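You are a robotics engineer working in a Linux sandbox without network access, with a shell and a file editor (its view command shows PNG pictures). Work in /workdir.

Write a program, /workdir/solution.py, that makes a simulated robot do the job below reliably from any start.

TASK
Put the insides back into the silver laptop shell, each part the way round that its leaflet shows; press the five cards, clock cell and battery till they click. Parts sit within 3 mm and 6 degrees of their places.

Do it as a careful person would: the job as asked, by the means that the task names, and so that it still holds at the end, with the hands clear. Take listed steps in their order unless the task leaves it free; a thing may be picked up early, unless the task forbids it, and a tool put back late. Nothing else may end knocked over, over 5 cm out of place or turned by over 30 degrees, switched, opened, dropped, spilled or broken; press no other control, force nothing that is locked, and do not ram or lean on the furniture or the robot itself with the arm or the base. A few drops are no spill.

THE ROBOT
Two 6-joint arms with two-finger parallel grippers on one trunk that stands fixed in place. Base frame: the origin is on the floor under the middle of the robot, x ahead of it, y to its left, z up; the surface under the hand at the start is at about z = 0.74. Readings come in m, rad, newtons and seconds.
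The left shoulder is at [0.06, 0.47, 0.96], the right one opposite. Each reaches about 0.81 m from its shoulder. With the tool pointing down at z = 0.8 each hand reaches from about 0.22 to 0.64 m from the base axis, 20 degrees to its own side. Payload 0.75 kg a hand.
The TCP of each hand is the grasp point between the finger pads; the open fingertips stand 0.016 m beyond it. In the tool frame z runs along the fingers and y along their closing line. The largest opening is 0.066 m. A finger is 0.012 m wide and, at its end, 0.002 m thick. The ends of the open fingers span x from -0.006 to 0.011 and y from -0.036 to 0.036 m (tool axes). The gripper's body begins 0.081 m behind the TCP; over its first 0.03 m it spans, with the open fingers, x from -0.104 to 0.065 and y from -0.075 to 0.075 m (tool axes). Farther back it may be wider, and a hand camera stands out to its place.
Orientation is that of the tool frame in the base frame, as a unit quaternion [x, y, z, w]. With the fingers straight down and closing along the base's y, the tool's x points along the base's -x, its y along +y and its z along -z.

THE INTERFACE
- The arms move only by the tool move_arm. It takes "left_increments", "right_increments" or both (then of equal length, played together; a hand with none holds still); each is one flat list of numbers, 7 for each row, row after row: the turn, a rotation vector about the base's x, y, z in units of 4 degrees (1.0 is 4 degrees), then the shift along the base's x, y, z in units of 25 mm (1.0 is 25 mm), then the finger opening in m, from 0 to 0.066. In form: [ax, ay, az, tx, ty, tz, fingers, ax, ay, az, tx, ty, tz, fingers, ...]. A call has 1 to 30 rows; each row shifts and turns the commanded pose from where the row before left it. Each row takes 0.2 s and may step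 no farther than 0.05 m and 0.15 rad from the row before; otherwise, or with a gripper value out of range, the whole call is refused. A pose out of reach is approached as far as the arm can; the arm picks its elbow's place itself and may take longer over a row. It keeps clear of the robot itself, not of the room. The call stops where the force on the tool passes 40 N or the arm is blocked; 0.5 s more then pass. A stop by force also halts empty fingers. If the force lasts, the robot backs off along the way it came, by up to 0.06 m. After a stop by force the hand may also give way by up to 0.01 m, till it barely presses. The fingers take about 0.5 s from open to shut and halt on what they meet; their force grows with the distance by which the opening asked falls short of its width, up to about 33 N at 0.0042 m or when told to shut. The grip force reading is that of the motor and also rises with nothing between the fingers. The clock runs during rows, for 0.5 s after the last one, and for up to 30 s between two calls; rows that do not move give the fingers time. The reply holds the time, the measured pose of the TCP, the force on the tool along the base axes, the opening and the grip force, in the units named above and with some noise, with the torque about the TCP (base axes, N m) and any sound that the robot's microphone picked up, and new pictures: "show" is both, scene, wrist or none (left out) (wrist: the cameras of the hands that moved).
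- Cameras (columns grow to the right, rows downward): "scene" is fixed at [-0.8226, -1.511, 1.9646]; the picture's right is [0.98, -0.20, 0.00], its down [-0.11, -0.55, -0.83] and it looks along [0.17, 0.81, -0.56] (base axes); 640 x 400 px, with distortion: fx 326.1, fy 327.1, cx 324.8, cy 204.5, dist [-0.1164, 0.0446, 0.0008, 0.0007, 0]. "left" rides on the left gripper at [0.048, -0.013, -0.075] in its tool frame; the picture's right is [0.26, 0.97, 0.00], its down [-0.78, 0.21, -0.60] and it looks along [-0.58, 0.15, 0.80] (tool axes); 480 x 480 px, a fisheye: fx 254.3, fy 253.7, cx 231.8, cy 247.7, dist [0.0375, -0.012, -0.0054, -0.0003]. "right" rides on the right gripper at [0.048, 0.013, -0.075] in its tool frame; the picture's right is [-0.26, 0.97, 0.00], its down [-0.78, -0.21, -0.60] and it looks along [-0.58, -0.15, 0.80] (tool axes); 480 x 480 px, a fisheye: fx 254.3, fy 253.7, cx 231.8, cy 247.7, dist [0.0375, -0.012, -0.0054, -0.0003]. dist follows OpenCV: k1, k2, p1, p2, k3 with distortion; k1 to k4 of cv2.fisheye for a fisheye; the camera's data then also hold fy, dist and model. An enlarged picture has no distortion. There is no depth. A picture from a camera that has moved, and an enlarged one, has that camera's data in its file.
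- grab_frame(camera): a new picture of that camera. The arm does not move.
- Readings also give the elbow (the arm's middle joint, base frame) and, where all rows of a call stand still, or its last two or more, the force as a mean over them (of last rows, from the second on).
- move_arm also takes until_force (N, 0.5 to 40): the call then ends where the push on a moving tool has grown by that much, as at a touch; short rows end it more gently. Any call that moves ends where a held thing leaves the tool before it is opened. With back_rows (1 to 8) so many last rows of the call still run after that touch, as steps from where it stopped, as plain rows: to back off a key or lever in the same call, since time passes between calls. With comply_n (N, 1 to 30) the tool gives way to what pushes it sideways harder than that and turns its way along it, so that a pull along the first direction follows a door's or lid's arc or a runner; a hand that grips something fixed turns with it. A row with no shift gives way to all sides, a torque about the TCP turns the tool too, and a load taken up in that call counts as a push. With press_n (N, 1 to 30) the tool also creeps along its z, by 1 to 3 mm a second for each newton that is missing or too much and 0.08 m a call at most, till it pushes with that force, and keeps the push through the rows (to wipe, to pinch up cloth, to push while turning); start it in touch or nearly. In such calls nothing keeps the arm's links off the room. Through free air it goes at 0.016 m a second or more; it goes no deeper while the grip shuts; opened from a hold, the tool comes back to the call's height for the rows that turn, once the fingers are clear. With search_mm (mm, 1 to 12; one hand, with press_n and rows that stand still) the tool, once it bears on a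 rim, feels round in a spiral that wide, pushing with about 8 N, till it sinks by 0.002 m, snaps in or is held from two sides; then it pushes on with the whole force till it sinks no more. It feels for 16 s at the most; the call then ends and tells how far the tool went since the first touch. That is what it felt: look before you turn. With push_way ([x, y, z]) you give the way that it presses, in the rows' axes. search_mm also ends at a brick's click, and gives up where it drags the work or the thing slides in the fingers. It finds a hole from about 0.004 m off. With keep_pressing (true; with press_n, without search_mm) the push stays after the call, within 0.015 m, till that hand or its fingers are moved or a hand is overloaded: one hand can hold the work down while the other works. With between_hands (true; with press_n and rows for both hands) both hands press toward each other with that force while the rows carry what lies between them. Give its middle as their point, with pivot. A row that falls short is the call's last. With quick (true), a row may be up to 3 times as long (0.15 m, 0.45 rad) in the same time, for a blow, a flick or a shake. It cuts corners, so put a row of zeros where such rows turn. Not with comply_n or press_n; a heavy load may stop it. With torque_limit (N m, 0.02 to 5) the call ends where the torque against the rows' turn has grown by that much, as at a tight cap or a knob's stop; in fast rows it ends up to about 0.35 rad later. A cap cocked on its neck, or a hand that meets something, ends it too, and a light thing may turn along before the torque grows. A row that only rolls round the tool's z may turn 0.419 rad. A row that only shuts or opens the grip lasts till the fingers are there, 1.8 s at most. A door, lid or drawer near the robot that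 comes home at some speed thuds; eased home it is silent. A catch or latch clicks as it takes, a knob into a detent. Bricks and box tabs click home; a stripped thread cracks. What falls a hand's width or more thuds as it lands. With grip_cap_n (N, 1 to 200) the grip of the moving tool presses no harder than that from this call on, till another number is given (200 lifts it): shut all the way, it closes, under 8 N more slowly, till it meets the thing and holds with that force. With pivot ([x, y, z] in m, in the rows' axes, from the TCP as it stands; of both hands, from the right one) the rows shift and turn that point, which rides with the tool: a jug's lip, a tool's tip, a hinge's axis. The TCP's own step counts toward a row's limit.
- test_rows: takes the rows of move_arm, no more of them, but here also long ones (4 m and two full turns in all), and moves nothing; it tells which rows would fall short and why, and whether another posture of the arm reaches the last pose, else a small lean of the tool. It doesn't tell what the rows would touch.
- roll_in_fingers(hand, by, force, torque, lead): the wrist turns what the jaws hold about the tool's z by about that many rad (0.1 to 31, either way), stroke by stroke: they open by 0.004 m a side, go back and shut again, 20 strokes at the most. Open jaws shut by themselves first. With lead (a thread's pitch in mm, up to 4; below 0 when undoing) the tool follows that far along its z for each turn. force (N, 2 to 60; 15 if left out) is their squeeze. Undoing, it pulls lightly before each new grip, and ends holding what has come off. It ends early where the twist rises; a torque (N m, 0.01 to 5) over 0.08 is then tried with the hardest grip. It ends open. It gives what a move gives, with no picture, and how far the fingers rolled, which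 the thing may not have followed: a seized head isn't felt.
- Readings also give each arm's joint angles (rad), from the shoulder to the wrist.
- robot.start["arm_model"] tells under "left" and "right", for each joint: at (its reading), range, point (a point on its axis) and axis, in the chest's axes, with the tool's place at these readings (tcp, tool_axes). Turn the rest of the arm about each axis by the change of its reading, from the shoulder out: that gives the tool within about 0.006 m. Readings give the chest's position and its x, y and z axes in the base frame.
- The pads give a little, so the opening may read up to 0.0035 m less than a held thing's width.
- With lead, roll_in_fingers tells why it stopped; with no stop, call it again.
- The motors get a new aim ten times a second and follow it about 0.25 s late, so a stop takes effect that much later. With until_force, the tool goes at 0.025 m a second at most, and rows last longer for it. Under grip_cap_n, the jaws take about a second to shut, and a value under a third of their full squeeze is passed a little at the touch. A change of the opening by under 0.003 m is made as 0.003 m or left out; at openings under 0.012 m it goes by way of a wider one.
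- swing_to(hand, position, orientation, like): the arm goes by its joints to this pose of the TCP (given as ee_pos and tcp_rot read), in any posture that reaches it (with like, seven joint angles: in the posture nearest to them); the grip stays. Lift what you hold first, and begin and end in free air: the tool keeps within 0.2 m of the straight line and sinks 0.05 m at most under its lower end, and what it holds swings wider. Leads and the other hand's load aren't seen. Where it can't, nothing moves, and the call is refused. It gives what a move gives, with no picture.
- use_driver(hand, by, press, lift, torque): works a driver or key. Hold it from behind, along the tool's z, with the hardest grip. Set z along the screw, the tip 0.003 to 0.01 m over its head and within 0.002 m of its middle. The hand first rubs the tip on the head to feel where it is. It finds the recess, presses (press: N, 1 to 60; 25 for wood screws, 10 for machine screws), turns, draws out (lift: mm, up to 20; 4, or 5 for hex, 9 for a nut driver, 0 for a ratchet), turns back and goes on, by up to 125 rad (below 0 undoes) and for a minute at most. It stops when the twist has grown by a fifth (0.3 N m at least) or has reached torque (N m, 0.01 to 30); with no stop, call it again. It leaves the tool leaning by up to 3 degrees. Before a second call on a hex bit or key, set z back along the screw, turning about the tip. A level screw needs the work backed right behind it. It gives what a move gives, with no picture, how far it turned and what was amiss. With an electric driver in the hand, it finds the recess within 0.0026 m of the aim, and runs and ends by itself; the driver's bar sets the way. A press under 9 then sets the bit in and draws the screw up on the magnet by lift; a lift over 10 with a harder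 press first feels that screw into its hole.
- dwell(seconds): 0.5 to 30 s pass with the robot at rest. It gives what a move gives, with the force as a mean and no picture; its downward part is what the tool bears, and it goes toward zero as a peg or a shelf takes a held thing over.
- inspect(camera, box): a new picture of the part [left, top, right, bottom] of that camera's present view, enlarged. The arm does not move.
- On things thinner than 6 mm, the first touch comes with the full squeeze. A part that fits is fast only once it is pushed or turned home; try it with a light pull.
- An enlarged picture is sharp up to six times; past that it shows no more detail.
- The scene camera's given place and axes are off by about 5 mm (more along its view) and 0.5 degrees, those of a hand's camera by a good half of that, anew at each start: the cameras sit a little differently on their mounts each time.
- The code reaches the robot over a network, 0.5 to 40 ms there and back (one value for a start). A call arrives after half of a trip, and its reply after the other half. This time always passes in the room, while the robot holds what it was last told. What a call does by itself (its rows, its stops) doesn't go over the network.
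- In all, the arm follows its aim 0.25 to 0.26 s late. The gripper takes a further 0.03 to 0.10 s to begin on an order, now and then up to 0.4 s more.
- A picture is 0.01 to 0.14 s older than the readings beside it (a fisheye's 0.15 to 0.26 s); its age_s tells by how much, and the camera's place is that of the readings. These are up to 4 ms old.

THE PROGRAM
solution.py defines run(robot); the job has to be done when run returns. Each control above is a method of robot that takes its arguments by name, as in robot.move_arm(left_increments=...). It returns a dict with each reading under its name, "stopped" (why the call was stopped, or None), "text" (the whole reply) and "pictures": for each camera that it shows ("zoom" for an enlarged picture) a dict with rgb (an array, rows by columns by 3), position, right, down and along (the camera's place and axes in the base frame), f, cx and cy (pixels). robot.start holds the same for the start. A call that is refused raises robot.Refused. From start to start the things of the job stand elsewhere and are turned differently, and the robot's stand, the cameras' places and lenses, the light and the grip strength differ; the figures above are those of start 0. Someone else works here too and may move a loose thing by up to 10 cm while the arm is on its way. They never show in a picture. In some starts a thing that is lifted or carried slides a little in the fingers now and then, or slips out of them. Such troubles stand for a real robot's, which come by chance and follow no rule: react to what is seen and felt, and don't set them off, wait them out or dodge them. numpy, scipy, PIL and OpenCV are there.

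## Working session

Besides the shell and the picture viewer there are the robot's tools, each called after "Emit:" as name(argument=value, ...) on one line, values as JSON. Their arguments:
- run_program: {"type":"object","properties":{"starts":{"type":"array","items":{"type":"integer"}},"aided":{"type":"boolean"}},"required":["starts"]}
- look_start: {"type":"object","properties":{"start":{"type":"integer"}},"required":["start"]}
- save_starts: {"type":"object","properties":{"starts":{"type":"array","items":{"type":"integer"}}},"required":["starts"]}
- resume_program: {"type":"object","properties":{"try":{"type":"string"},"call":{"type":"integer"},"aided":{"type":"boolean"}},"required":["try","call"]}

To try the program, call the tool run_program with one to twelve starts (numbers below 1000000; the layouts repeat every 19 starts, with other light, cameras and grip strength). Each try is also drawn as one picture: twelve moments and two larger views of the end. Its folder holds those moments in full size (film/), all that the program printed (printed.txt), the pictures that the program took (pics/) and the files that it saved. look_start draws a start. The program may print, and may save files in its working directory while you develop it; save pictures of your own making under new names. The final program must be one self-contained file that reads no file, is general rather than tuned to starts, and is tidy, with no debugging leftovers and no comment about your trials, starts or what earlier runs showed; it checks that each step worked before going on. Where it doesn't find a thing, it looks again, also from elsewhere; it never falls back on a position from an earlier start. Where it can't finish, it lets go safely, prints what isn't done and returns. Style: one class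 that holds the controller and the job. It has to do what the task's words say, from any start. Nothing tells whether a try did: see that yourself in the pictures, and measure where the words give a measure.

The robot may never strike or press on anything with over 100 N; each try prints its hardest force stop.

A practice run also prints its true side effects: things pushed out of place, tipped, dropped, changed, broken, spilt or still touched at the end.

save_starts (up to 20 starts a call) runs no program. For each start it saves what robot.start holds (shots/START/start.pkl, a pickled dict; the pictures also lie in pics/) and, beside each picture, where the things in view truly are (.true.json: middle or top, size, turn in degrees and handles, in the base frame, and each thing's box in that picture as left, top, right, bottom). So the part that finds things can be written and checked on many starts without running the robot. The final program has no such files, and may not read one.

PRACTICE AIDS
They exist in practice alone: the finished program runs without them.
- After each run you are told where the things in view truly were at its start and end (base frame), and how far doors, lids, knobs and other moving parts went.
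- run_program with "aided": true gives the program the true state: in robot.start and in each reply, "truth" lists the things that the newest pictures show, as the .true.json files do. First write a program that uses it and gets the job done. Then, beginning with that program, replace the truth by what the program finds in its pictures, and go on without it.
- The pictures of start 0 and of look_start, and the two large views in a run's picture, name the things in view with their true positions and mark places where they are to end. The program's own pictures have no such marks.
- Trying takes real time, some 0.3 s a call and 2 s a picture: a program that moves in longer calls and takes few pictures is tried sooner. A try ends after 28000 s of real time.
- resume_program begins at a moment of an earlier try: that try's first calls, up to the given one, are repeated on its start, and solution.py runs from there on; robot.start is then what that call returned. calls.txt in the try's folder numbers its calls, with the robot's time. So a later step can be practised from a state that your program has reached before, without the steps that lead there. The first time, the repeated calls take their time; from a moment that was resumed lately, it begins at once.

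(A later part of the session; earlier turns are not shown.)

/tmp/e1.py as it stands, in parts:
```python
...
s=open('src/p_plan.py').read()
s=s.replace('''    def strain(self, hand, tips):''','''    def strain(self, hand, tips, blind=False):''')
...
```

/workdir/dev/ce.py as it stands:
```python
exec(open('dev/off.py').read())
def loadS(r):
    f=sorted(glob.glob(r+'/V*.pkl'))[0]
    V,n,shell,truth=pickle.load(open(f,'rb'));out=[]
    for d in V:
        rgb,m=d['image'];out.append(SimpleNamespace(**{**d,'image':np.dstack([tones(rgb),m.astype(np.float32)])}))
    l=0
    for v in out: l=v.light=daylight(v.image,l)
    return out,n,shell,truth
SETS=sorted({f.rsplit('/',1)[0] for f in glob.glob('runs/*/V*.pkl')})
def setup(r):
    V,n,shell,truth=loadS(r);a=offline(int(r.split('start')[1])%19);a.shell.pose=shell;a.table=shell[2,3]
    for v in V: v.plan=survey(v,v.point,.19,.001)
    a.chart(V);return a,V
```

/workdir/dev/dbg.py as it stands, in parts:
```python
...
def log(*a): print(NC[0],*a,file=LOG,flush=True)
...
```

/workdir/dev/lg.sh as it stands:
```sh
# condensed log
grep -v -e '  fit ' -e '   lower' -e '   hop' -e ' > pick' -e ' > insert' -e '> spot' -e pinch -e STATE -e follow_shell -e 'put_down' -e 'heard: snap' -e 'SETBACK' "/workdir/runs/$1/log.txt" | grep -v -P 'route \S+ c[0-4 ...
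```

View /tmp/a.png

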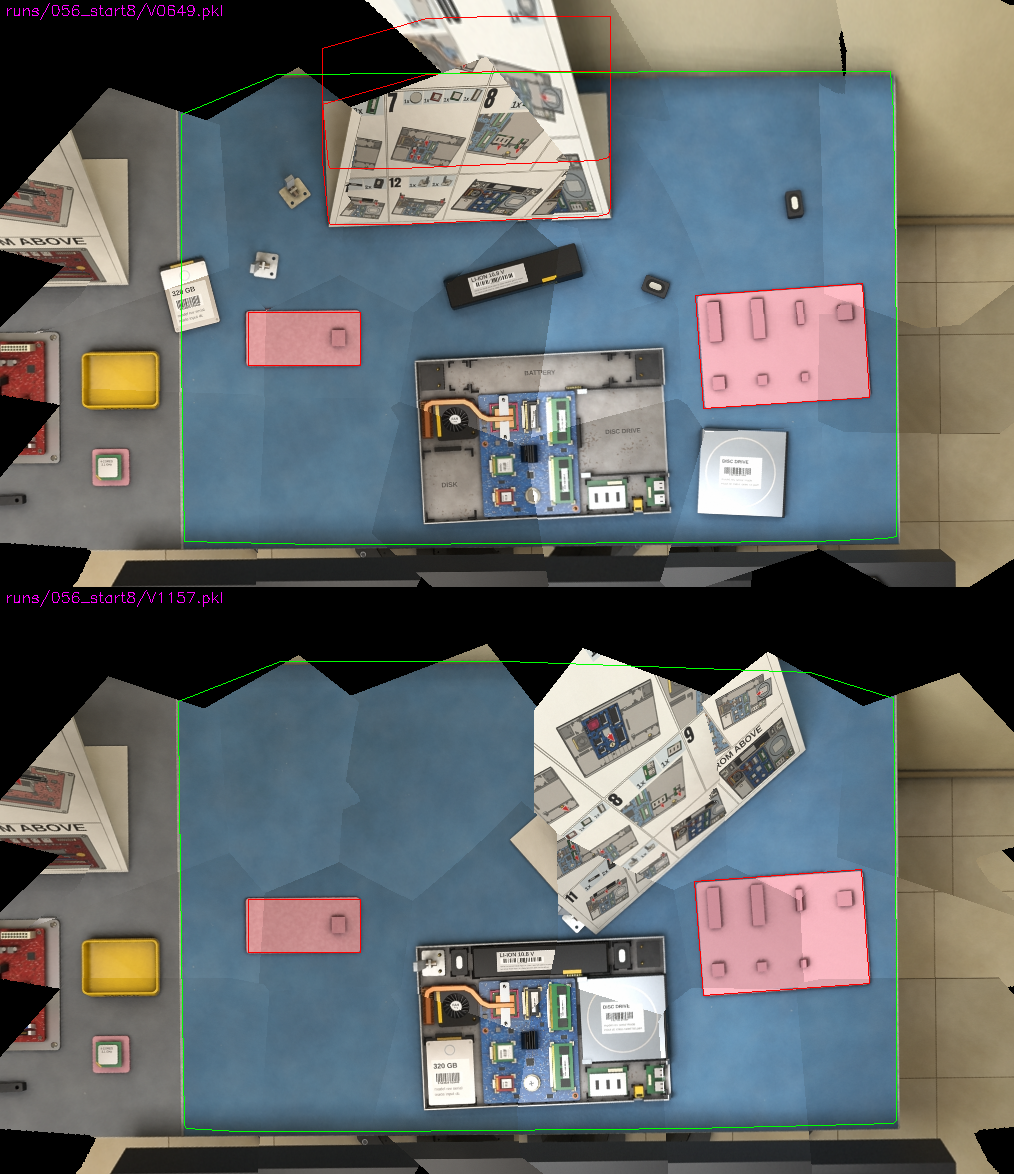

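```bash
cd /workdir; bash dev/lg.sh 056_start9 140 | grep -v -e 'inspect .* True' -e 'press .* True' | cut -c1-140 | head -120
```

```text
0  > calibrate
45  > sweep
83   at [338.6 545.0 0.7 | -0.3 -0.1 -86.3] ([0.329, 0.545, 0.745], -86.0, 0)
93    STOPPED stopped in row 18 (left hand): the held thing left the tool; the commanded pose is now the measured one
93 LETGO RuntimeError: it slipped out of the fingers
98    inspect blower False [-1.0 -4.3 6.3 | 0.2 -10.8 -2.1][-1.0 -4.3 6.3 | 0.2 -10.8 -2.1]
100   at [453.3 167.3 11.4 | -9.4 -9.8 -91.2] ([0.446, 0.17, 0.756], -91.0, 13)
131   at [273.7 -84.7 1.7 | -0.1 -0.1 -32.1] ([0.268, -0.084, 0.747], -32.0, 0)
171   at [362.1 368.3 -0.5 | -0.3 0.0 -95.6] ([0.354, 0.369, 0.748], -95.0, 0) ([0.292, -0.381, 0.744], -64.0, 0)
210   at [660.9 -423.6 16.9 | 0.1 -0.0 -6.2] ([0.657, -0.421, 0.755], -6.0, 0)
210    route chip c9.3 right w35 tip[1.5 0.  0.4] lean-12 RELAY [396.9 -61.9 4.5 | 0.0 -0.0 -179.5] 
221    route chip c8.7 right w35 tip[ 1.4 -0.1 -0.1] lean-12 RELAY [396.9 -61.9 4.5 | 0.0 -0.0 -179.5] 
240   at [397.7 -61.9 7.0 | 0.3 0.0 -179.4] ([0.392, -0.06, 0.746], -179.0, 0)
279   at [593.3 323.3 2.7 | 0.3 0.8 -59.2] ([0.586, 0.324, 0.751], -59.0, 2)
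312   at [681.9 -228.9 15.0 | 0.2 0.2 -96.3] ([0.677, -0.226, 0.754], -96.0, 0)
322    STOPPED stopped in row 6 (right hand): the held thing left the tool; the commanded pose is now the measured one
322 LETGO RuntimeError: it slipped out of the fingers
328  > sweep
366   at [675.0 -293.5 15.0 | 0.0 -0.8 83.7] ([0.66, -0.195, 0.745], 85.0, 161)
366    route memory c8.6 right w30 tip[-0.  -2.6  1.7] lean24 RELAY [430.0 -320.5 0.6 | 0.0 -0.0 -149.6] 
377    route memory c7.7 right w30 tip[-0.2 -3.   2.7] lean24 RELAY [430.0 -320.5 0.6 | 0.0 -0.0 -149.6] 
389   at [429.1 -320.7 1.5 | -0.1 -0.2 -149.8] ([0.66, -0.195, 0.745], 85.0, 161)
427  > sweep
467 LETGO RuntimeError: it was not found
471   at [576.8 -346.6 15.5 | 0.0 0.0 0.0]
520   at [583.9 -283.7 15.1 | 0.3 -0.3 83.8]
563   at [590.7 -219.1 14.9 | 0.7 0.4 -96.2]
599   at [672.4 -356.5 15.2 | 0.4 0.1 -96.2]
599    route storage c9.0 right w22 tip[-0.   1.5  1.2] lean18 RELAY [370.7 -351.5 0.6 | -0.0 -0.0 90.4] 
610    route storage c7.9 right w22 tip[0.2 1.  0.2] lean18 RELAY [340.7 -351.7 0.6 | -0.0 -0.0 90.4] 
625   at [340.3 -351.8 2.3 | 1.0 -0.1 90.3]
666   at [296.4 -381.6 1.4 | 0.0 0.4 -64.5] ([0.292, -0.381, 0.744], -64.0, 0)
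669 LETGO RuntimeError: it has moved
682   at [312.1 -454.0 2.0 | 0.6 0.3 -79.3] ([0.308, -0.453, 0.744], -79.0, 0)
715   at [400.1 -405.4 1.3 | -0.2 0.2 -58.3] ([0.396, -0.404, 0.744], -58.0, 0)
783    STOPPED stopped in row 4 (right hand): the held thing left the tool; the commanded pose is now the measured one
789  > sweep
828   at [453.5 525.4 -0.3 | -0.3 -0.2 101.1] ([0.444, 0.527, 0.745], 101.0, 0)
835    shove left 139.4 to [403.3 399.3 -0.3 | -0.1 0.3 -109.2]
841   at [382.5 387.5 -0.1 | 0.1 -0.3 176.3] ([0.374, 0.389, 0.745], 177.0, 0)
848    shove left 111.1 to [419.8 285.5 -0.1 | -0.2 0.1 -100.8]
854   at [405.5 283.7 -0.3 | -0.2 0.6 -139.5] ([0.397, 0.285, 0.745], -139.0, 0)
861    shove left 39.2 to [435.4 308.9 -0.3 | -0.2 0.6 -141.0]
863   at [432.0 307.0 0.0 | -0.2 0.6 -140.8] ([0.424, 0.308, 0.745], -141.0, 0)
868    shove left 72.3 to [391.1 257.9 0.0 | -0.4 0.3 -89.6]
870   at [391.6 265.6 -0.4 | -0.3 0.4 -98.9] ([0.384, 0.267, 0.745], -99.0, 0)
875    shove left 91.8 to [301.1 280.7 -0.4 | -0.3 0.4 -97.5]
881   at [373.0 268.0 -0.2 | -0.5 0.5 -99.6] ([0.365, 0.269, 0.745], -99.0, 0)
887    shove left 13.5 to [367.1 257.7 -0.2 | -0.6 0.4 -89.6]
889   at [369.6 257.5 0.0 | -0.5 0.5 -89.4] ([0.362, 0.259, 0.745], -89.0, 0)
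889  > stand_up caddy
903   at [369.5 222.1 0.4 | -0.0 -0.0 -89.3] ([0.362, 0.223, 0.775], 91.0, 90)
903    route upright caddy c0.4 left w9 tip[-0.  -0.1 48.5] lean6 
913    route upright caddy c0.2 left w9 tip[-0.9 -0.2 49. ] lean6 
947  > lay_down left
954   at [321.3 -252.1 0.1 | -0.1 -0.1 -15.1] ([0.316, -0.251, 0.747], 165.0, 0)
961    shove right 152.0 to [431.7 -216.0 0.1 | 0.0 -0.1 91.2]
968   at [460.6 -236.0 0.4 | -0.1 -0.2 43.8] ([0.456, -0.235, 0.747], -136.0, 0)
973    shove right 100.3 to [417.7 -319.3 0.4 | -0.1 -0.2 60.2]
975   at [403.2 -310.9 0.3 | -0.1 -0.2 149.9] ([0.396, -0.31, 0.747], -120.0, 0)
981    shove right 131.5 to [347.7 -217.7 0.3 | -0.2 -0.1 91.2]
983   at [339.8 -214.1 0.2 | -0.1 -0.2 2.9] ([0.335, -0.213, 0.747], -177.0, 0)
989    shove right 105.0 to [334.8 -319.3 0.2 | -0.1 -0.2 6.7]
991   at [348.3 -318.5 0.3 | -0.1 -0.1 6.5] ([0.343, -0.318, 0.747], -173.0, 0)
995    STOPPED stopped in row 14 (right hand): the force on the tool passed its limit at 40 N (the readings are from after the stop); the co
996    shove right 189.2 to [467.7 -215.3 0.3 | 0.1 -0.1 91.2]
998   at [451.4 -213.5 0.0 | 0.0 -0.1 -88.8] ([0.378, -0.309, 0.747], -154.0, 0)
998  > stand_up drive
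999 LETGO RuntimeError: out of reach
1003   at [447.8 -213.4 -1.0 | -0.0 -0.3 -88.8] ([0.378, -0.309, 0.747], -154.0, 0)
1003  > stand_up drive
1004 LETGO RuntimeError: out of reach
1008   at [447.8 -213.0 -1.1 | -0.2 -0.5 -88.8] ([0.378, -0.309, 0.747], -154.0, 0)
1008  > stand_up drive
1009 LETGO RuntimeError: out of reach
1017   at [382.6 -310.1 0.8 | 0.1 0.0 25.7] ([0.378, -0.309, 0.747], -154.0, 0)
1023    shove right 156.4 to [467.5 -210.1 0.8 | 0.0 0.1 91.3]
1025   at [470.6 -220.6 0.6 | -0.2 -0.0 80.9] ([0.465, -0.219, 0.747], -99.0, 0)
1030    shove right 20.1 to [466.5 -239.5 0.6 | -0.2 -0.0 84.9]
1032   at [467.8 -234.2 0.5 | 0.1 -0.1 83.4] ([0.463, -0.233, 0.747], -96.0, 0)
1037    shove right 63.2 to [407.5 -211.4 0.5 | 0.1 -0.1 91.3]
1039   at [408.2 -218.7 0.0 | -0.2 -0.2 91.3] ([0.403, -0.218, 0.747], -88.0, 0)
1039  > stand_up drive
1052   at [404.4 -154.7 0.5 | -0.0 -0.0 90.9] ([0.397, -0.229, 0.747], -92.0, 0)
1052    route upright drive c0.4 right w13 tip[ -0.    0.1 104.5] lean6 
1063 LETGO RuntimeError: the fingers missed it
1067   at [400.9 -153.2 0.5 | -0.0 -0.0 90.7] ([0.397, -0.229, 0.747], -92.0, 0)
1067    route upright drive c0.4 right w13 tip[ -0.    0.1 104.5] lean6 
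1077 LETGO RuntimeError: the fingers missed it
1081   at [399.5 -153.6 0.5 | -0.0 -0.0 90.9] ([0.397, -0.229, 0.747], -92.0, 0)
1081    route upright drive c0.4 right w13 tip[ -0.    0.1 104.5] lean6 
1091 LETGO RuntimeError: the fingers missed it
1095   at [398.7 -153.3 0.5 | -0.0 -0.0 90.9] ([0.397, -0.229, 0.747], -92.0, 0)
1095    route upright drive c0.4 right w13 tip[ -0.    0.1 104.5] lean6 
1107 LETGO RuntimeError: the fingers missed it
1111   at [399.7 -152.0 0.5 | -0.0 -0.0 91.0] ([0.397, -0.229, 0.747], -92.0, 0)
1111    route upright drive c0.4 right w13 tip[ -0.    0.1 104.5] lean6 
1121 LETGO RuntimeError: the fingers missed it
1125   at [720.8 346.2 -2.1 | 0.1 -0.2 11.9] ([0.712, 0.35, 0.746], 12.0, 0) ([0.605, -0.086, 0.746], -115.0, 0)
1125    route speaker c4.9 left w38 tip[ 0.8 -0.   8.5] lean30 RELAY [389.5 489.2 0.5 | 0.0 -0.0 -89.0] 
1134    route speaker c3.8 left w38 tip[ 0.9 -0.1  7.5] lean31 RELAY [389.5 489.2 0.5 | 0.0 -0.0 -89.0] 
1153   at [389.5 489.4 1.1 | -0.1 -0.1 -89.1] ([0.38, 0.49, 0.746], -89.0, 0) ([0.605, -0.086, 0.746], -115.0, 0)
1192   at [610.4 -88.7 1.6 | -0.0 0.1 64.4] ([0.513, 0.165, 0.75], 91.0, 0) ([0.605, -0.086, 0.746], -115.0, 0)
1192    route speaker c5.3 right w38 tip[ 1.2 -0.   8.9] lean36 RELAY [313.8 -322.0 0.6 | -0.0 -0.0 121.0] 
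1202    route speaker c4.2 right w38 tip[ 0.8 -0.3 11.5] lean35 RELAY [345.4 -411.4 0.6 | 0.0 -0.0 -89.0] 
1221   at [345.8 -410.7 1.8 | -0.3 -0.5 -89.0] ([0.513, 0.165, 0.75], 91.0, 0) ([0.341, -0.41, 0.746], 91.0, 0)
1257   at [635.4 70.8 -0.2 | -1.1 -0.0 -89.1] ([0.628, 0.073, 0.749], -88.0, 0)
1257    route battery c8.1 left w49 tip[-89.    0.3  12.4] lean36 RELAY [615.4 160.8 -0.2 | -1.1 -0.2 -74.1] TOW
1274   at [633.5 159.1 0.9 | 0.1 -0.4 -62.8] ([0.626, 0.161, 0.749], -62.0, 0)
1363   at [704.5 493.4 0.4 | 0.3 0.2 -30.7] ([0.695, 0.496, 0.766], 149.0, 0) ([0.694, 0.422, 0.766], 77.0, 0)
1372 LETGO RuntimeError: it is not in the fingers as it should be
1404   at [706.0 492.8 0.5 | -0.1 0.3 -31.9] ([0.696, 0.495, 0.766], 148.0, 0) ([0.694, 0.422, 0.766], 77.0, 0)
1413 LETGO RuntimeError: it is not in the fingers as it should be
1433   at [706.0 492.0 0.6 | 0.5 0.1 -31.8] ([0.696, 0.495, 0.766], 148.0, 0) ([0.694, 0.422, 0.766], 77.0, 0)
1474   at [703.1 418.8 0.1 | -0.4 -0.3 76.8] ([0.513, 0.204, 0.776], -88.0, 0) ([0.694, 0.422, 0.766], 77.0, 0)
1474    route hinge c4.8 left w6 tip[12.  -0.6 27.5] lean30 RELAY [396.8 -60.9 4.5 | -0.0 -0.0 0.7] 
1482    route hinge c4.0 left w6 tip[12.  -0.5 28. ] lean30 RELAY [396.8 -60.9 4.5 | -0.0 -0.0 0.7] 
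1500   at [397.0 -60.8 2.8 | -0.1 0.2 0.6] ([0.513, 0.204, 0.776], -88.0, 0) ([0.391, -0.06, 0.77], 1.0, 0)
1537  > review
1582  > sweep
```

```bash
cd /workdir; s(){ sed -n "/^$2 /,/^$3 /p" runs/$1/log.txt | grep -v -e 'fit .* q0\.[0-4]' | awk '{k=$0; sub(/\[.*/,"",k); sub(/q[0-9.]+ n[0-9]+/,"",k); if(k!=l) print; l=k}' | cut -c1-${4:-150}; }; s 056_start9 83 98; echo; s 056_start9 312 324;echo; s 056_start9 715 789; grep -c "left the tool" runs/05*/log.txt | grep -v ':0'
```

```text
83   at [338.6 545.0 0.7 | -0.3 -0.1 -86.3] ([0.329, 0.545, 0.745], -86.0, 0)
83    route blower c0.7 left w60 tip[ 0.1 -0.   3.5] lean6 
83  > pick blower
85      fit blower q1.00 n637 [-0.1 0.2 -0.2 | -0.1 -0.2 0.1] z0.5
89    lower h 0.2 miss [ 0.7  0.1 -0.2 -1.6] bear 2.8/5.6
90    pinch gap 59.1 F 19.3
92      fit blower q1.00 n567 [-0.4 0.2 -0.1 | 0.3 0.3 0.0] z19.9
92    route blower c0.4 left w60 tip[ 0.3 -0.2  4.3] lean6 
92  > insert left
93    STOPPED stopped in row 18 (left hand): the held thing left the tool; the commanded pose is now the measured one
93   SETBACK in insert it slipped out of the fingers
93 LETGO RuntimeError: it slipped out of the fingers
94  > follow_shell
96      fit ? q0.96 n331 [-0.1 -0.3 -0.2 | -0.1 -0.0 -0.0] z0.3
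98      fit ? q0.92 n286 [-0.2 0.4 -0.4 | -0.1 -0.0 -0.0] z0.2

312   at [681.9 -228.9 15.0 | 0.2 0.2 -96.3] ([0.677, -0.226, 0.754], -96.0, 0)
312    route memory c2.0 right w30 tip[-0.   3.   2.2] lean30 
312  > pick memory
315      fit memory q1.00 n783 [-0.0 -0.3 -0.3 | 0.3 -0.1 0.0] z14.7
317    lower h -0.1 miss [-1.6 -0.3  0.1  5.4] bear 2.1/5.4
318    pinch gap 29.4 F 9.2
320      fit memory q0.92 n590 [0.1 0.2 0.5 | 0.6 0.7 -0.0] z33.3
320    route memory c1.0 right w30 tip[-0.   3.3  2.2] lean30 
320  > insert right
322    STOPPED stopped in row 6 (right hand): the held thing left the tool; the commanded pose is now the measured one
322   SETBACK in insert it slipped out of the fingers
322 LETGO RuntimeError: it slipped out of the fingers
322  > follow_shell
324      fit ? q0.90 n820 [-0.7 0.2 -0.5 | 0.0 -0.2 -0.0] z0.0

715   at [400.1 -405.4 1.3 | -0.2 0.2 -58.3] ([0.396, -0.404, 0.744], -58.0, 0)
715    route reader c0.9 right w54 tip[-0.  -4.1  3. ] lean6 
715  > pick reader
717      fit reader q0.94 n742 [-0.1 0.2 0.2 | 0.0 -0.4 0.0] z1.5
720    lower h -0.8 miss [ 2.4  0.   0.8 -1.3] bear 2.9/5.5
721    pinch gap 53.2 F 12.9
723      fit reader q0.79 n427 [-0.1 -0.5 -0.4 | -0.3 0.1 -0.4] z20.7
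723    route reader c0.5 right w54 tip[ 0.1 -5.2  3.2] lean6 
723  > insert right
725      fit reader q0.82 n450 [-0.1 -0.2 0.0 | 0.1 0.1 0.1] z29.7
726      fit ? q0.71 n281 [-0.6 -0.3 0.1 | 0.0 0.1 -0.2] z0.7
738    lower h 3.2 miss [-0.2 -0.1 -3.2  0.9] bear 6.1/5.1
739    hop miss [-1.6 -1.9 -4.4  9.4]
747    lower h 2.9 miss [-1.   0.1 -2.9  2.9] bear 5.1/5.1
748    hop miss [ 0.4 -1.6 -5.3 -0.7]
757    lower h 3.0 miss [-0.5 -0.3 -3.  -1. ] bear 5.9/5.1
758    hop miss [ 0.3  0.4 -3.1  1.1]
761    lower h 2.8 miss [ 0.   0.6 -2.8  1.1] bear 5.5/5.1
762    hop miss [ 0.  -0.7 -3.5 -0.8]
772    lower h 2.8 miss [-0.4 -0.2 -2.8 -2.9] bear 5.6/5.1
773    hop miss [ 0.4  0.3 -3.1 -1.1]
781    lower h -0.8 miss [-0.4 -0.   0.8 -1.1] bear 5.8/5.1
783    STOPPED stopped in row 4 (right hand): the held thing left the tool; the commanded pose is now the measured one
786      fit ? q0.83 n501 [0.6 0.5 0.1 | 0.0 0.1 0.2] z0.7
786      fit reader q1.00 n423 [0.1 0.0 -0.7 | -0.5 0.3 -0.4] z-740.7
789      fit ? q0.74 n440 [-0.1 -0.5 0.5 | -0.1 0.1 -0.0] z1.0
runs/052_start5/log.txt:2
runs/052_start7/log.txt:3
runs/053_start2/log.txt:3
runs/055_start2/log.txt:1
runs/056_start10/log.txt:2
runs/056_start11/log.txt:2
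runs/056_start3/log.txt:1
runs/056_start9/log.txt:3
```

```bash
cd /workdir; for f in runs/05*/log.txt; do grep -B12 "left the tool" $f | grep -E "left the tool| > (pick|insert|put_down)|pinch" | cut -c1-90 | sed "s|^|$(echo $f | cut -d/ -f2) |"; done; ls runs/056_start9/pics | head -5; ls runs/056_start9/pics | wc -l; sed -n '93,94p;322,323p' runs/056_start9/calls.txt
```

```text
052_start5 563    pinch gap 21.0 F 18.6
052_start5 568  > put_down right
052_start5 583  > pick storage
052_start5 590    pinch gap 21.3 F 8.0
052_start5 591    STOPPED stopped in row 4 (right hand): the held thing left the tool; the commanded 
052_start5 731    pinch gap 20.2 F 18.3
052_start5 736  > put_down right
052_start5 754  > pick radio
052_start5 760    pinch gap 26.3 F 8.4
052_start5 761    STOPPED stopped in row 4 (right hand): the held thing left the tool; the commanded 
052_start7 279    pinch gap 29.1 F 17.9
052_start7 284  > put_down right
052_start7 300  > pick memory
052_start7 307    pinch gap 29.4 F 8.1
052_start7 308    STOPPED stopped in row 4 (right hand): the held thing left the tool; the commanded 
052_start7 477    pinch gap 35.5 F 7.0
052_start7 482  > put_down left
052_start7 494  > pick storage
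052_start7 501    pinch gap 41.3 F 11.0
052_start7 505    STOPPED stopped in row 8 (left hand): the held thing left the tool; the commanded p
052_start7 597    pinch gap 38.4 F 9.6
052_start7 602  > put_down left
052_start7 616  > pick storage
052_start7 624    pinch gap 41.0 F 17.1
052_start7 627    STOPPED stopped in row 7 (left hand): the held thing left the tool; the commanded p
053_start2 258  > pick chip
053_start2 265    pinch gap 34.2 F 9.4
053_start2 266    STOPPED stopped in row 4 (right hand): the held thing left the tool; the commanded 
053_start2 271  > pick chip
053_start2 278    pinch gap 34.2 F 10.5
053_start2 279    STOPPED stopped in row 4 (right hand): the held thing left the tool; the commanded 
053_start2 763  > pick storage
053_start2 769    pinch gap 41.4 F 10.4
053_start2 771  > insert right
053_start2 772    STOPPED stopped in row 8 (right hand): the held thing left the tool; the commanded 
055_start2 1707    STOPPED stopped in row 4 (left hand): the held thing left the tool; the commanded 
056_start10 169  > pick board
056_start10 176    pinch gap 25.4 F 32.9
056_start10 178  > insert left
056_start10 181    STOPPED stopped in row 7 (left hand): the held thing left the tool; the commanded p
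056_start10 497  > pick modem
056_start10 504    pinch gap 21.4 F 9.4
056_start10 506  > put_down right
056_start10 510    STOPPED stopped in row 5 (right hand): the held thing left the tool; the commanded 
056_start11 558  > pick memory
056_start11 602    pinch gap 29.3 F 10.1
056_start11 603    STOPPED stopped in row 3 (left hand): the held thing left the tool; the commanded p
056_start11 1637    pinch gap 44.1 F 32.9
056_start11 1639  > insert left
056_start11 1640    STOPPED stopped in row 7 (left hand): the held thing left the tool; the commanded 
056_start3 242  > pick pipe
056_start3 248    pinch gap 6.9 F 24.5
056_start3 250  > insert left
056_start3 256    STOPPED stopped in row 3 (left hand): the held thing left the tool; the commanded p
056_start9 83  > pick blower
056_start9 90    pinch gap 59.1 F 19.3
056_start9 92  > insert left
056_start9 93    STOPPED stopped in row 18 (left hand): the held thing left the tool; the commanded p
056_start9 312  > pick memory
056_start9 318    pinch gap 29.4 F 9.2
056_start9 320  > insert right
056_start9 322    STOPPED stopped in row 6 (right hand): the held thing left the tool; the commanded 
056_start9 783    STOPPED stopped in row 4 (right hand): the held thing left the tool; the commanded 
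000_left.json
000_left.png
000_right.json
000_right.png
000_scene.json
824
93 225.9 s move_arm
94 227.6 s move_arm
322 597.7 s move_arm
323 601.3 s move_arm
```

```bash
cd /workdir; bash dev/lg.sh 056_start10 140 | grep -v -e 'inspect .* True' -e 'press .* True' | cut -c1-120 | head -150
```

```text
0  > calibrate
44  > sweep
82   at [214.7 501.8 0.5 | -1.0 0.5 176.4] ([0.209, 0.503, 0.745], 177.0, 0)
119   at [203.3 -433.8 1.6 | 0.0 -0.1 -80.7] ([0.206, -0.433, 0.747], -80.0, 0)
169   at [258.4 345.0 -0.8 | 0.1 -0.1 -85.9] ([0.254, 0.346, 0.748], -86.0, 0) ([0.255, -0.379, 0.744], 66.0, 0)
181    STOPPED stopped in row 7 (left hand): the held thing left the tool; the commanded pose is now the measured one
181 LETGO RuntimeError: it slipped out of the fingers
189   at [265.3 304.5 4.4 | -1.3 -1.6 -89.1] ([0.261, 0.307, 0.756], -89.0, 7) ([0.255, -0.379, 0.744], 66.0, 0)
312   at [484.0 -407.7 15.2 | 0.2 0.1 5.0] ([0.486, -0.405, 0.755], 5.0, 0)
356   at [646.9 339.3 -5.4 | 3.8 -0.0 -164.1] ([0.641, 0.343, 0.743], -164.0, 5)
391   at [467.1 -212.8 13.5 | -0.6 0.4 -85.1] ([0.467, -0.21, 0.754], -85.0, 0)
426   at [472.7 -277.4 13.3 | 0.5 0.7 95.0] ([0.343, 0.018, 0.754], -95.0, 0)
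460   at [386.6 -348.1 13.8 | 0.0 0.0 0.0]
497   at [381.0 -285.3 14.0 | 0.1 -0.2 95.0]
497    route modem c8.7 right w22 tip[-0.   0.  -0.3] lean0 RELAY [287.7 -33.7 4.6 | 0.0 0.0 -5.0] 
506    route modem c8.4 right w22 tip[-0.9 -0.  -0.3] lean-0 RELAY [287.7 -33.7 4.6 | 0.0 0.0 -5.0] 
510    STOPPED stopped in row 5 (right hand): the held thing left the tool; the commanded pose is now the measured one
510 LETGO RuntimeError: it slipped out of the fingers
516  > sweep
554 LETGO RuntimeError: it was not found
558   at [375.4 -220.7 13.2 | 0.2 0.5 -85.0]
596   at [482.1 -339.7 13.4 | -0.1 -0.0 -85.1]
636   at [253.1 -380.7 0.8 | -0.2 0.3 65.7] ([0.255, -0.379, 0.744], 66.0, 0)
652    TEXT right hand out of reach, approached as far as the arm can: row 1 (row 1: the arm would meet the robot's body
652 LETGO RuntimeError: the arm would meet the robot
672   at [252.1 -381.1 0.5 | -0.1 -0.0 65.0] ([0.254, -0.38, 0.744], 65.0, 0)
706   at [271.7 -462.9 0.2 | -0.3 -0.3 42.1] ([0.274, -0.461, 0.744], 43.0, 0)
717    TEXT right hand out of reach, approached as far as the arm can: row 5 (row 5: the arm would meet the robot's body
721 LETGO RuntimeError: the arm would meet the robot
732   at [269.9 -471.0 1.5 | 8.7 -3.0 37.1] ([0.272, -0.471, 0.744], 38.0, 0)
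741    route reader c4.4 right w54 tip[ 0.1 -5.6  4.6] lean12 RELAY [326.4 -116.8 4.6 | 0.0 0.0 54.6] 
759   at [326.9 -115.7 4.3 | -0.3 0.3 54.5] ([0.326, -0.114, 0.748], 55.0, 0)
798  > sweep
836   at [332.1 491.3 -0.1 | -0.5 0.4 -87.8] ([0.327, 0.493, 0.745], -87.0, 0)
841    shove left 133.1 to [334.7 358.3 -0.1 | -0.5 0.4 -93.1]
843   at [331.9 358.1 0.3 | -0.6 0.5 -93.3] ([0.327, 0.36, 0.745], -93.0, 0)
849    shove left 94.1 to [323.9 264.4 0.3 | -0.5 0.5 -95.4]
851   at [324.6 264.8 0.3 | -0.5 0.6 -95.2] ([0.321, 0.267, 0.745], -95.0, 0)
851  > stand_up caddy
865   at [320.8 230.1 0.5 | -0.0 0.0 -95.4] ([0.317, 0.232, 0.775], 85.0, 90)
865    route upright caddy c0.4 left w9 tip[-0.  -0.1 48.5] lean6 
876    route upright caddy c0.2 left w9 tip[-1.5 -3.8 48.6] lean6 
955  > lay_down left
963   at [247.1 -275.7 -0.1 | 0.2 -0.1 93.4] ([0.248, -0.274, 0.747], -86.0, 0)
968    shove right 72.1 to [244.4 -204.6 -0.1 | 0.2 -0.1 85.4]
970   at [239.1 -211.5 0.0 | 0.3 0.0 91.8] ([0.24, -0.21, 0.747], -88.0, 0)
975    TEXT right hand out of reach, approached as far as the arm can: row 1 (row 1: the arm would meet the robot's body
975 LETGO RuntimeError: the arm would meet the robot
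980   at [239.3 -211.4 -0.1 | 0.1 -0.1 91.9] ([0.24, -0.21, 0.747], -88.0, 0)
986    shove right 49.6 to [232.0 -258.6 -0.1 | 0.1 -0.2 86.3]
988   at [239.2 -260.9 -0.4 | 0.2 -0.2 86.4] ([0.24, -0.259, 0.747], -93.0, 0)
993    shove right 56.8 to [242.6 -204.2 -0.4 | 0.2 -0.2 85.1]
995   at [239.8 -208.6 -0.4 | 0.3 0.1 87.2] ([0.24, -0.207, 0.747], -92.0, 0)
995  > stand_up drive
1008   at [246.4 -136.0 0.6 | -0.0 0.0 85.0] ([0.239, -0.203, 0.747], -94.0, 0)
1008    route upright drive c0.4 right w13 tip[ -0.    0.3 105. ] lean12 
1010 LETGO RuntimeError: it has moved
1020   at [238.9 -204.5 0.1 | 0.2 -0.3 85.2] ([0.239, -0.203, 0.747], -94.0, 0)
1020  > stand_up drive
1032   at [244.3 -136.3 0.5 | -0.0 0.0 84.3] ([0.238, -0.203, 0.747], -95.0, 0)
1032    route upright drive c0.4 right w13 tip[ -0.    0.3 105. ] lean12 
1042 LETGO RuntimeError: the fingers missed it
1052   at [237.8 -204.9 -0.0 | 0.2 -0.5 84.9] ([0.238, -0.203, 0.747], -95.0, 0)
1052  > stand_up drive
1064   at [244.7 -135.5 0.6 | -0.1 0.1 84.8] ([0.238, -0.202, 0.747], -95.0, 0)
1064    route upright drive c0.4 right w13 tip[ -0.    0.3 105. ] lean12 
1066 LETGO RuntimeError: it has moved
1076   at [237.5 -204.0 -0.8 | 0.2 -0.4 84.8] ([0.238, -0.202, 0.747], -95.0, 0)
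1076  > stand_up drive
1088   at [243.2 -134.9 0.5 | 0.1 -0.1 84.4] ([0.237, -0.202, 0.747], -95.0, 0)
1088    route upright drive c0.4 right w13 tip[ -0.    0.3 105. ] lean12 
1090 LETGO RuntimeError: it has moved
1100   at [236.8 -203.8 -0.1 | 0.2 -0.6 85.1] ([0.237, -0.202, 0.747], -95.0, 0)
1100  > stand_up drive
1113   at [242.7 -135.0 0.5 | 0.0 -0.0 84.2] ([0.236, -0.202, 0.747], -95.0, 0)
1113    route upright drive c0.4 right w13 tip[ -0.    0.3 105. ] lean12 
1125 LETGO RuntimeError: the fingers missed it
1135   at [236.2 -203.1 -0.2 | 0.2 -0.6 84.7] ([0.236, -0.202, 0.747], -95.0, 0)
1135  > stand_up drive
1147   at [242.6 -133.9 0.6 | 0.1 -0.1 84.0] ([0.236, -0.201, 0.747], -95.0, 0)
1147    route upright drive c0.4 right w13 tip[ -0.    0.3 105. ] lean12 
1149 LETGO RuntimeError: it has moved
1159   at [235.6 -202.7 -0.2 | 0.2 -0.5 84.7] ([0.236, -0.201, 0.747], -95.0, 0)
1159  > stand_up drive
1171   at [242.5 -134.5 0.5 | 0.0 -0.0 83.8] ([0.235, -0.201, 0.747], -95.0, 0)
1171    route upright drive c0.4 right w13 tip[ -0.    0.3 105. ] lean12 
1181 LETGO RuntimeError: the fingers missed it
1185   at [571.7 218.4 1.2 | 0.1 -0.1 -153.3] ([0.568, 0.222, 0.746], -153.0, 0) ([0.692, -0.331, 0.746], -95.0, 0)
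1244   at [690.8 -336.3 1.2 | -0.2 -0.2 -95.3] ([0.428, 0.157, 0.75], -95.0, 0) ([0.692, -0.331, 0.746], -95.0, 0)
1347   at [550.3 75.9 1.3 | -0.3 -1.0 -79.6] ([0.548, 0.079, 0.749], -79.0, 0)
1480   at [536.5 552.2 0.0 | -0.2 0.2 178.7] ([0.53, 0.556, 0.766], -1.0, 0) ([0.55, 0.455, 0.766], -70.0, 0)
1513   at [555.4 451.0 0.5 | 0.1 0.3 -70.3] ([0.433, 0.195, 0.776], -96.0, 0) ([0.55, 0.455, 0.766], -70.0, 0)
1513    route hinge c4.0 left w6 tip[12.  0. 25.] lean0 RELAY [283.6 -54.6 4.6 | 0.0 -0.0 84.6] 
1524    route hinge c3.8 left w6 tip[11.5 -0.5 24.4] lean1 RELAY [283.6 -54.6 4.6 | 0.0 -0.0 84.6] 
1533   at [284.3 -55.6 6.2 | -3.3 1.0 85.2] ([0.433, 0.195, 0.776], -96.0, 0) ([0.281, -0.052, 0.772], 86.0, 5)
1649  > review
1695  > sweep
1731  > sweep
1767 LETGO RuntimeError: it was not found
1778   at [235.3 -202.2 -0.2 | 0.3 -0.3 84.4] ([0.235, -0.201, 0.747], -95.0, 0)
1778  > stand_up drive
1790   at [240.6 -134.8 0.5 | 0.1 -0.1 84.2] ([0.235, -0.201, 0.747], -95.0, 0)
1790    route upright drive c0.4 right w13 tip[ -0.    0.3 105. ] lean12 
1792 LETGO RuntimeError: it has moved
```

```bash
cd /workdir; cat > dev/s.sh <<'EOF'
# detail of a stretch of a log: s.sh RUN FROM TO [width]
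awk -v a=$2 -v b=$3 '$1>=a && $1<=b' /workdir/runs/$1/log.txt | grep -v -e 'fit .* q0\.[0-3]' | awk '{k=$0; sub(/\[.*/,"",k); sub(/q[0-9.]+ n[0-9]+/,"",k); if(k!=l) print; l=k}' | cut -c1-${4:-130}
EOF
bash dev/s.sh 056_start10 497 520; sed -n '505,513p' runs/056_start10/calls.txt; ls runs/056_start10/V*; python3 dev/mo.py runs/056_start10/V0552.pkl runs/056_start9/V0364.pkl
```

```text
497   at [381.0 -285.3 14.0 | 0.1 -0.2 95.0]
497    route modem c8.7 right w22 tip[-0.   0.  -0.3] lean0 RELAY [287.7 -33.7 4.6 | 0.0 0.0 -5.0] 
497  > pick modem
499      fit modem q0.93 n783 [-0.7 0.2 -1.6 | 0.1 0.1 -0.1] z12.4
503    lower h 0.2 miss [-0.4  0.7 -0.2 -3.7] bear 2.4/5.4
504    pinch gap 21.4 F 9.4
506      fit modem q0.88 n615 [-0.3 0.0 -0.1 | 0.6 -0.0 0.2] z30.7
506    route modem c8.4 right w22 tip[-0.9 -0.  -0.3] lean-0 RELAY [287.7 -33.7 4.6 | 0.0 0.0 -5.0] 
506  > put_down right
510    STOPPED stopped in row 5 (right hand): the held thing left the tool; the commanded pose is now the measured one
510   SETBACK in put_down it slipped out of the fingers
510 LETGO RuntimeError: it slipped out of the fingers
510  > follow_shell
512      fit ? q0.92 n909 [-0.3 0.2 -0.1 | -0.0 0.1 -0.1] z0.4
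512 STATE modem t=895 cpu=70
516  > spot modem
516  > sweep
505 869.3 s move_arm
506 869.3 s inspect
507 879.2 s move_arm
508 881.9 s move_arm
509 888.5 s move_arm
510 891.2 s move_arm
511 894.6 s move_arm
512 894.6 s inspect
513 898.1 s move_arm
runs/056_start10/V0080.pkl
runs/056_start10/V0552.pkl
runs/056_start10/V0834.pkl
runs/056_start10/V1731.pkl
runs/056_start10/V1767.pkl
```

View /tmp/a.png

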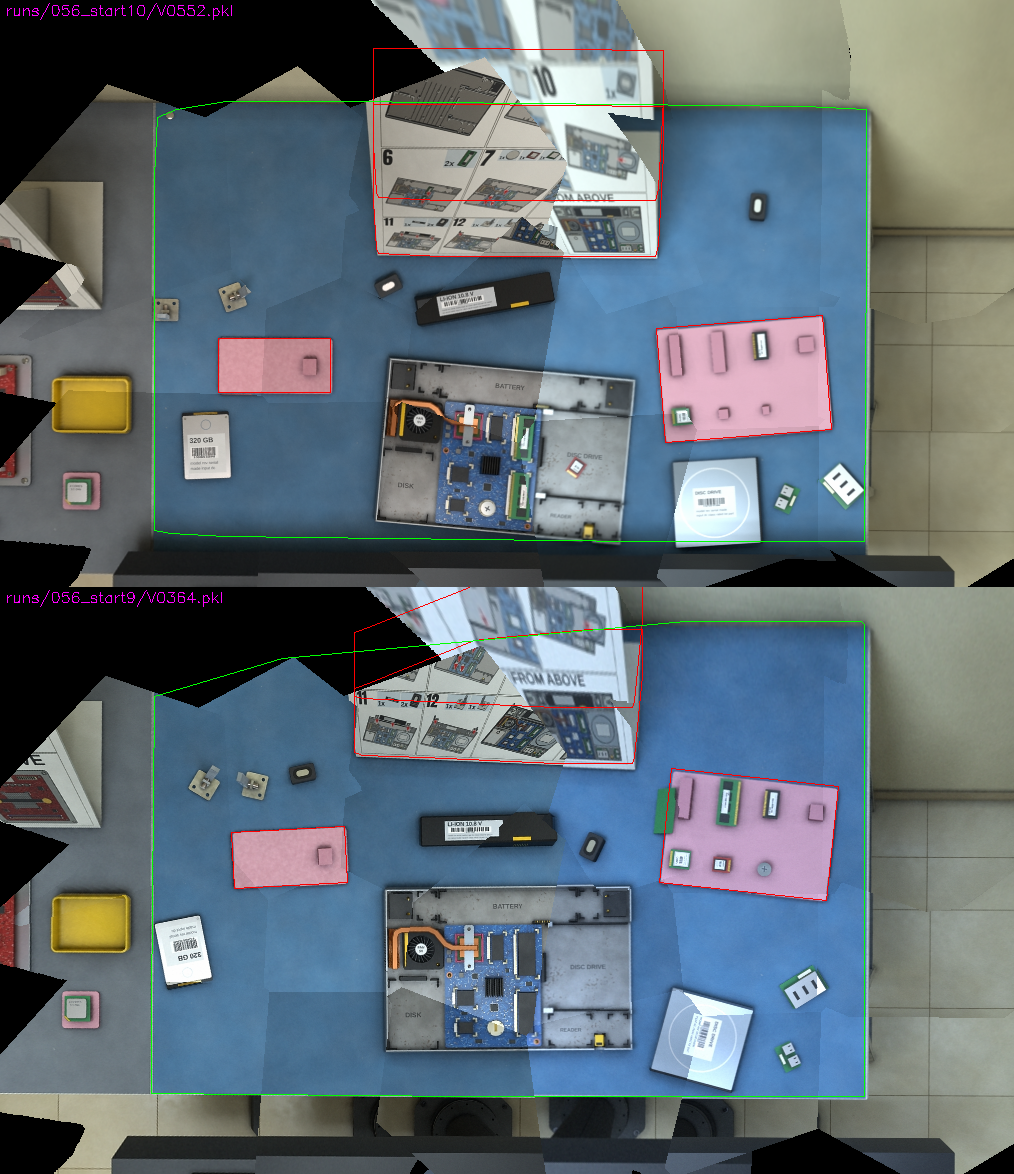

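```bash
cd /workdir; bash dev/lg.sh 056_start11 140 | grep -v -e 'inspect .* True' -e 'press .* True' -e 'route upright' | sed -e 's/ *| -\?[0-9.]* -\?[0-9.]* / | /' | cut -c1-105 | head -100
```

```text
0  > calibrate
46  > sweep
84   at [236.1 665.4 1.2 | -9.4] ([0.241, 0.663, 0.745], -10.0, 0)
122   at [322.3 -290.1 0.9 | -85.3] ([0.313, -0.294, 0.747], -86.0, 0)
179   at [326.9 426.0 -0.8 | -88.6] ([0.328, 0.422, 0.748], -89.0, 0) ([0.718, -0.253, 0.744], 114.0, 0)
211   at [542.5 -329.0 16.1 | 3.3] ([0.533, -0.335, 0.755], 2.0, 0)
211    route chip c7.4 right w35 tip[-0.  -0.  -0.6] lean0 RELAY [252.3 13.2 0.3 | -86.4] 
219    route chip c7.2 right w35 tip[-0.2 -0.1 -2.4] lean-0 RELAY [252.3 13.2 0.3 | -86.4] 
231   at [252.8 11.7 3.7 | -86.3] ([0.247, 0.009, 0.742], -87.0, 0)
263   at [529.2 538.2 4.7 | -88.7] ([0.532, 0.53, 0.753], -89.0, 0)
298   at [532.1 -133.0 13.5 | -86.7] ([0.525, -0.139, 0.754], -88.0, 0)
298    route memory c8.0 right w30 tip[-0.   0.9  0.7] lean12 RELAY [252.4 12.7 0.3 | 3.9] 
308    route memory c7.6 right w30 tip[-0.1 -0.6 -1.5] lean11 RELAY [252.4 12.7 0.3 | 3.9] 
357   at [253.3 14.5 0.0 | 3.9] ([0.248, 0.012, 0.741], 3.0, 0)
432   at [535.6 -198.1 13.3 | 93.4] ([0.414, 0.111, 0.754], -87.0, 0)
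432    route memory c7.9 right w30 tip[-0.  -0.9  0.7] lean12 RELAY [252.0 13.1 0.3 | -176.5] 
442    route memory c7.6 right w30 tip[ 0.1  3.5 -1.7] lean11 RELAY [250.2 43.0 0.3 | -176.5] 
446    TEXT right hand out of reach, approached as far as the arm can: row 1 (row 1: the arm would meet t
446 LETGO RuntimeError: the arm would meet the robot
472   at [535.5 -199.2 13.4 | 93.4] ([0.414, 0.111, 0.754], -87.0, 0)
472    route memory c7.9 right w30 tip[ 0.  -0.9  0.7] lean-12 RELAY [252.3 12.6 0.3 | -176.4] 
484    route memory c7.6 right w30 tip[-0.1  0.5 -1.1] lean-12 RELAY [252.3 12.6 0.3 | -176.4] 
496   at [252.9 13.9 0.3 | -176.0] ([0.414, 0.111, 0.754], -87.0, 0)
543    TEXT left hand out of reach, approached as far as the arm can: row 1 (row 1: the arm would meet th
543 LETGO RuntimeError: the arm would meet the robot
548   at [253.1 13.3 0.5 | -176.1] ([0.414, 0.111, 0.754], -87.0, 0)
552    TEXT left hand out of reach, approached as far as the arm can: row 4 (row 4: the arm would meet th
553 LETGO RuntimeError: the arm would meet the robot
558   at [253.1 13.5 0.6 | -176.0] ([0.414, 0.111, 0.754], -87.0, 0)
603    STOPPED stopped in row 3 (left hand): the held thing left the tool; the commanded pose is now the 
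603 LETGO RuntimeError: it slipped out of the fingers
608   at [446.7 -265.9 14.6 | 0.0]
654   at [443.4 -202.8 13.8 | 93.4]
654    route modem c7.2 right w22 tip[-0.   0.  -0.3] lean0 RELAY [256.1 -47.7 0.3 | -176.3] 
664    route modem c7.0 right w22 tip[-0.3  0.2 -0.2] lean0 RELAY [256.1 -47.7 0.3 | -176.3] 
675   at [254.9 -49.5 1.0 | -176.6]
707   at [439.7 -137.9 13.1 | -86.7]
707    route radio c7.2 right w27 tip[-0.3  0.   0.2] lean-6 RELAY [255.8 -47.5 0.3 | -176.3] 
715    route radio c6.9 right w27 tip[-1.7  0.3  0.9] lean-5 RELAY [255.8 -47.5 0.3 | -176.3] 
731   at [255.2 -48.5 -0.9 | -176.4]
771   at [542.8 -260.9 13.7 | -86.7]
771    route storage c7.4 right w42 tip[-0.   0.  -0.3] lean0 RELAY [258.2 -77.7 0.3 | -86.2] 
780    route storage c7.1 right w42 tip[ 1.6  0.3 -3.8] lean-0 RELAY [258.2 -77.7 0.3 | -86.2] 
790   at [257.5 -77.8 1.2 | -86.5]
861   at [727.1 -244.2 1.7 | 115.4] ([0.718, -0.253, 0.744], 114.0, 0)
861    route port c6.2 right w15 tip[5.  7.  7.5] lean36 RELAY [360.7 -281.2 0.3 | -146.3] 
875    route port c4.7 right w15 tip[5.2 8.  5.9] lean36 RELAY [372.9 -19.9 4.3 | 93.7] 
898   at [373.5 -18.0 4.5 | 93.5] ([0.368, -0.022, 0.748], 93.0, 0)
934   at [246.8 -302.5 0.2 | -135.0] ([0.238, -0.305, 0.744], -136.0, 0)
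935    TEXT right hand out of reach, approached as far as the arm can: row 25 (row 25: the arm would meet
938 LETGO RuntimeError: the arm would meet the robot
943   at [246.7 -303.3 -0.4 | -135.0] ([0.238, -0.305, 0.744], -136.0, 0)
980  > sweep
1019   at [396.2 603.8 0.2 | -114.9] ([0.4, 0.599, 0.745], -116.0, 0)
1025    shove left 168.9 to [365.9 441.1 0.2 | -85.8]
1027   at [362.9 437.3 -0.1 | -86.4] ([0.364, 0.433, 0.745], -87.0, 0)
1033    shove left 76.6 to [368.8 361.0 -0.1 | -86.1]
1035   at [368.1 361.3 -0.1 | -86.3] ([0.368, 0.357, 0.745], -87.0, 0)
1035  > stand_up caddy
1048   at [370.1 327.4 0.2 | -86.6] ([0.37, 0.322, 0.775], 93.0, 90)
1074  > lay_down left
1081   at [302.2 -168.2 -0.5 | 87.2] ([0.295, -0.172, 0.747], -94.0, 0)
1086    shove right 51.9 to [313.5 -117.1 -0.5 | 93.8]
1089   at [304.5 -118.7 -0.6 | 94.2] ([0.297, -0.122, 0.747], -87.0, 0)
1089  > stand_up drive
1101   at [293.2 -53.3 0.3 | 92.8] ([0.293, -0.056, 0.804], -88.0, 90)
1211  > lay_down right
1217    inspect drive False [-23.5 -4.7 4.1 | -6.4][-23.5 -4.7 4.1 | -3.3 -0.8 -6.4]
1219   at [409.0 -0.5 8.4 | 86.7] ([0.402, -0.006, 0.755], -94.0, 4)
1219  > nudge drive
1225    shove right 13.4 to [395.7 -1.2 8.4 | 86.7]
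1227    inspect drive False [-26.5 9.6 3.8 | -2.1][-26.5 9.6 3.8 | -2.3 -1.0 -2.1]
1229   at [405.1 -4.5 7.3 | 91.3] ([0.398, -0.009, 0.755], -89.0, 4)
1229  > nudge drive
1235    shove right 5.2 to [399.9 -4.8 7.3 | 91.3]
1237    inspect drive False [-26.7 0.4 -0.4 | -0.6][-26.7 0.4 -0.4 | -0.1 0.1 -0.6]
1239   at [403.4 -4.0 3.4 | 92.5] ([0.398, -0.009, 0.751], -88.0, 0)
1239  > nudge drive
1246    shove right 29.0 to [401.9 25.0 3.4 | 92.5]
1250   at [565.3 307.1 1.0 | -159.7] ([0.564, 0.3, 0.746], -161.0, 0) ([0.607, -0.025, 0.746], -139.0, 0)
1292   at [613.2 -17.8 0.4 | 41.3] ([0.482, 0.264, 0.75], -88.0, 0) ([0.607, -0.025, 0.746], -139.0, 0)
1292    route speaker c13.7 right w38 tip[1.6 0.  9.3] lean-42 RELAY [256.6 -104.4 0.3 | -177.0] ROUGH
1319   at [256.9 -104.3 0.8 | -176.8] ([0.482, 0.264, 0.75], -88.0, 0) ([0.25, -0.107, 0.746], 2.0, 0)
1325    TEXT left hand out of reach, approached as far as the arm can: row 1 (row 1: the arm would meet t
1325 LETGO RuntimeError: the arm would meet the robot
1330   at [257.8 -104.2 1.2 | -176.8] ([0.482, 0.264, 0.75], -88.0, 0) ([0.25, -0.107, 0.746], 2.0, 0)
1381   at [576.0 137.5 0.7 | -90.2] ([0.572, 0.129, 0.749], -91.0, 0)
1427    inspect battery False [-1.5 2.0 2.8 | -0.0][-1.5 2.0 2.8 | 5.2 -1.0 -0.0]
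1429   at [490.7 148.4 11.1 | -86.4] ([0.485, 0.142, 0.754], -88.0, 0)
1537    inspect battery False [-1.2 1.9 3.3 | -0.2][-1.2 1.9 3.3 | 4.9 -1.3 -0.2]
1539   at [490.8 148.7 11.4 | -86.7] ([0.485, 0.142, 0.754], -88.0, 0)
1592    inspect battery False [-1.4 2.1 3.3 | -0.2][-1.4 2.1 3.3 | 5.3 -0.5 -0.2]
1594   at [491.4 150.2 13.6 | -87.0] ([0.486, 0.142, 0.754], -88.0, 0)
1603 LETGO RuntimeError: the fingers missed it
1609    inspect battery False [-1.2 2.1 3.7 | -0.1][-1.2 2.1 3.7 | 7.2 0.0 -0.1]
1611   at [500.5 148.3 13.0 | -86.9] ([0.494, 0.14, 0.754], -88.0, 0)
1621 LETGO RuntimeError: the fingers missed it
1627    inspect battery False [-1.3 2.9 3.3 | -0.1][-1.3 2.9 3.3 | 10.2 -0.0 -0.1]
1629   at [515.1 144.3 7.2 | -87.2] ([0.509, 0.137, 0.753], -88.0, 0)
1640    STOPPED stopped in row 7 (left hand): the held thing left the tool; the commanded pose is now the
```

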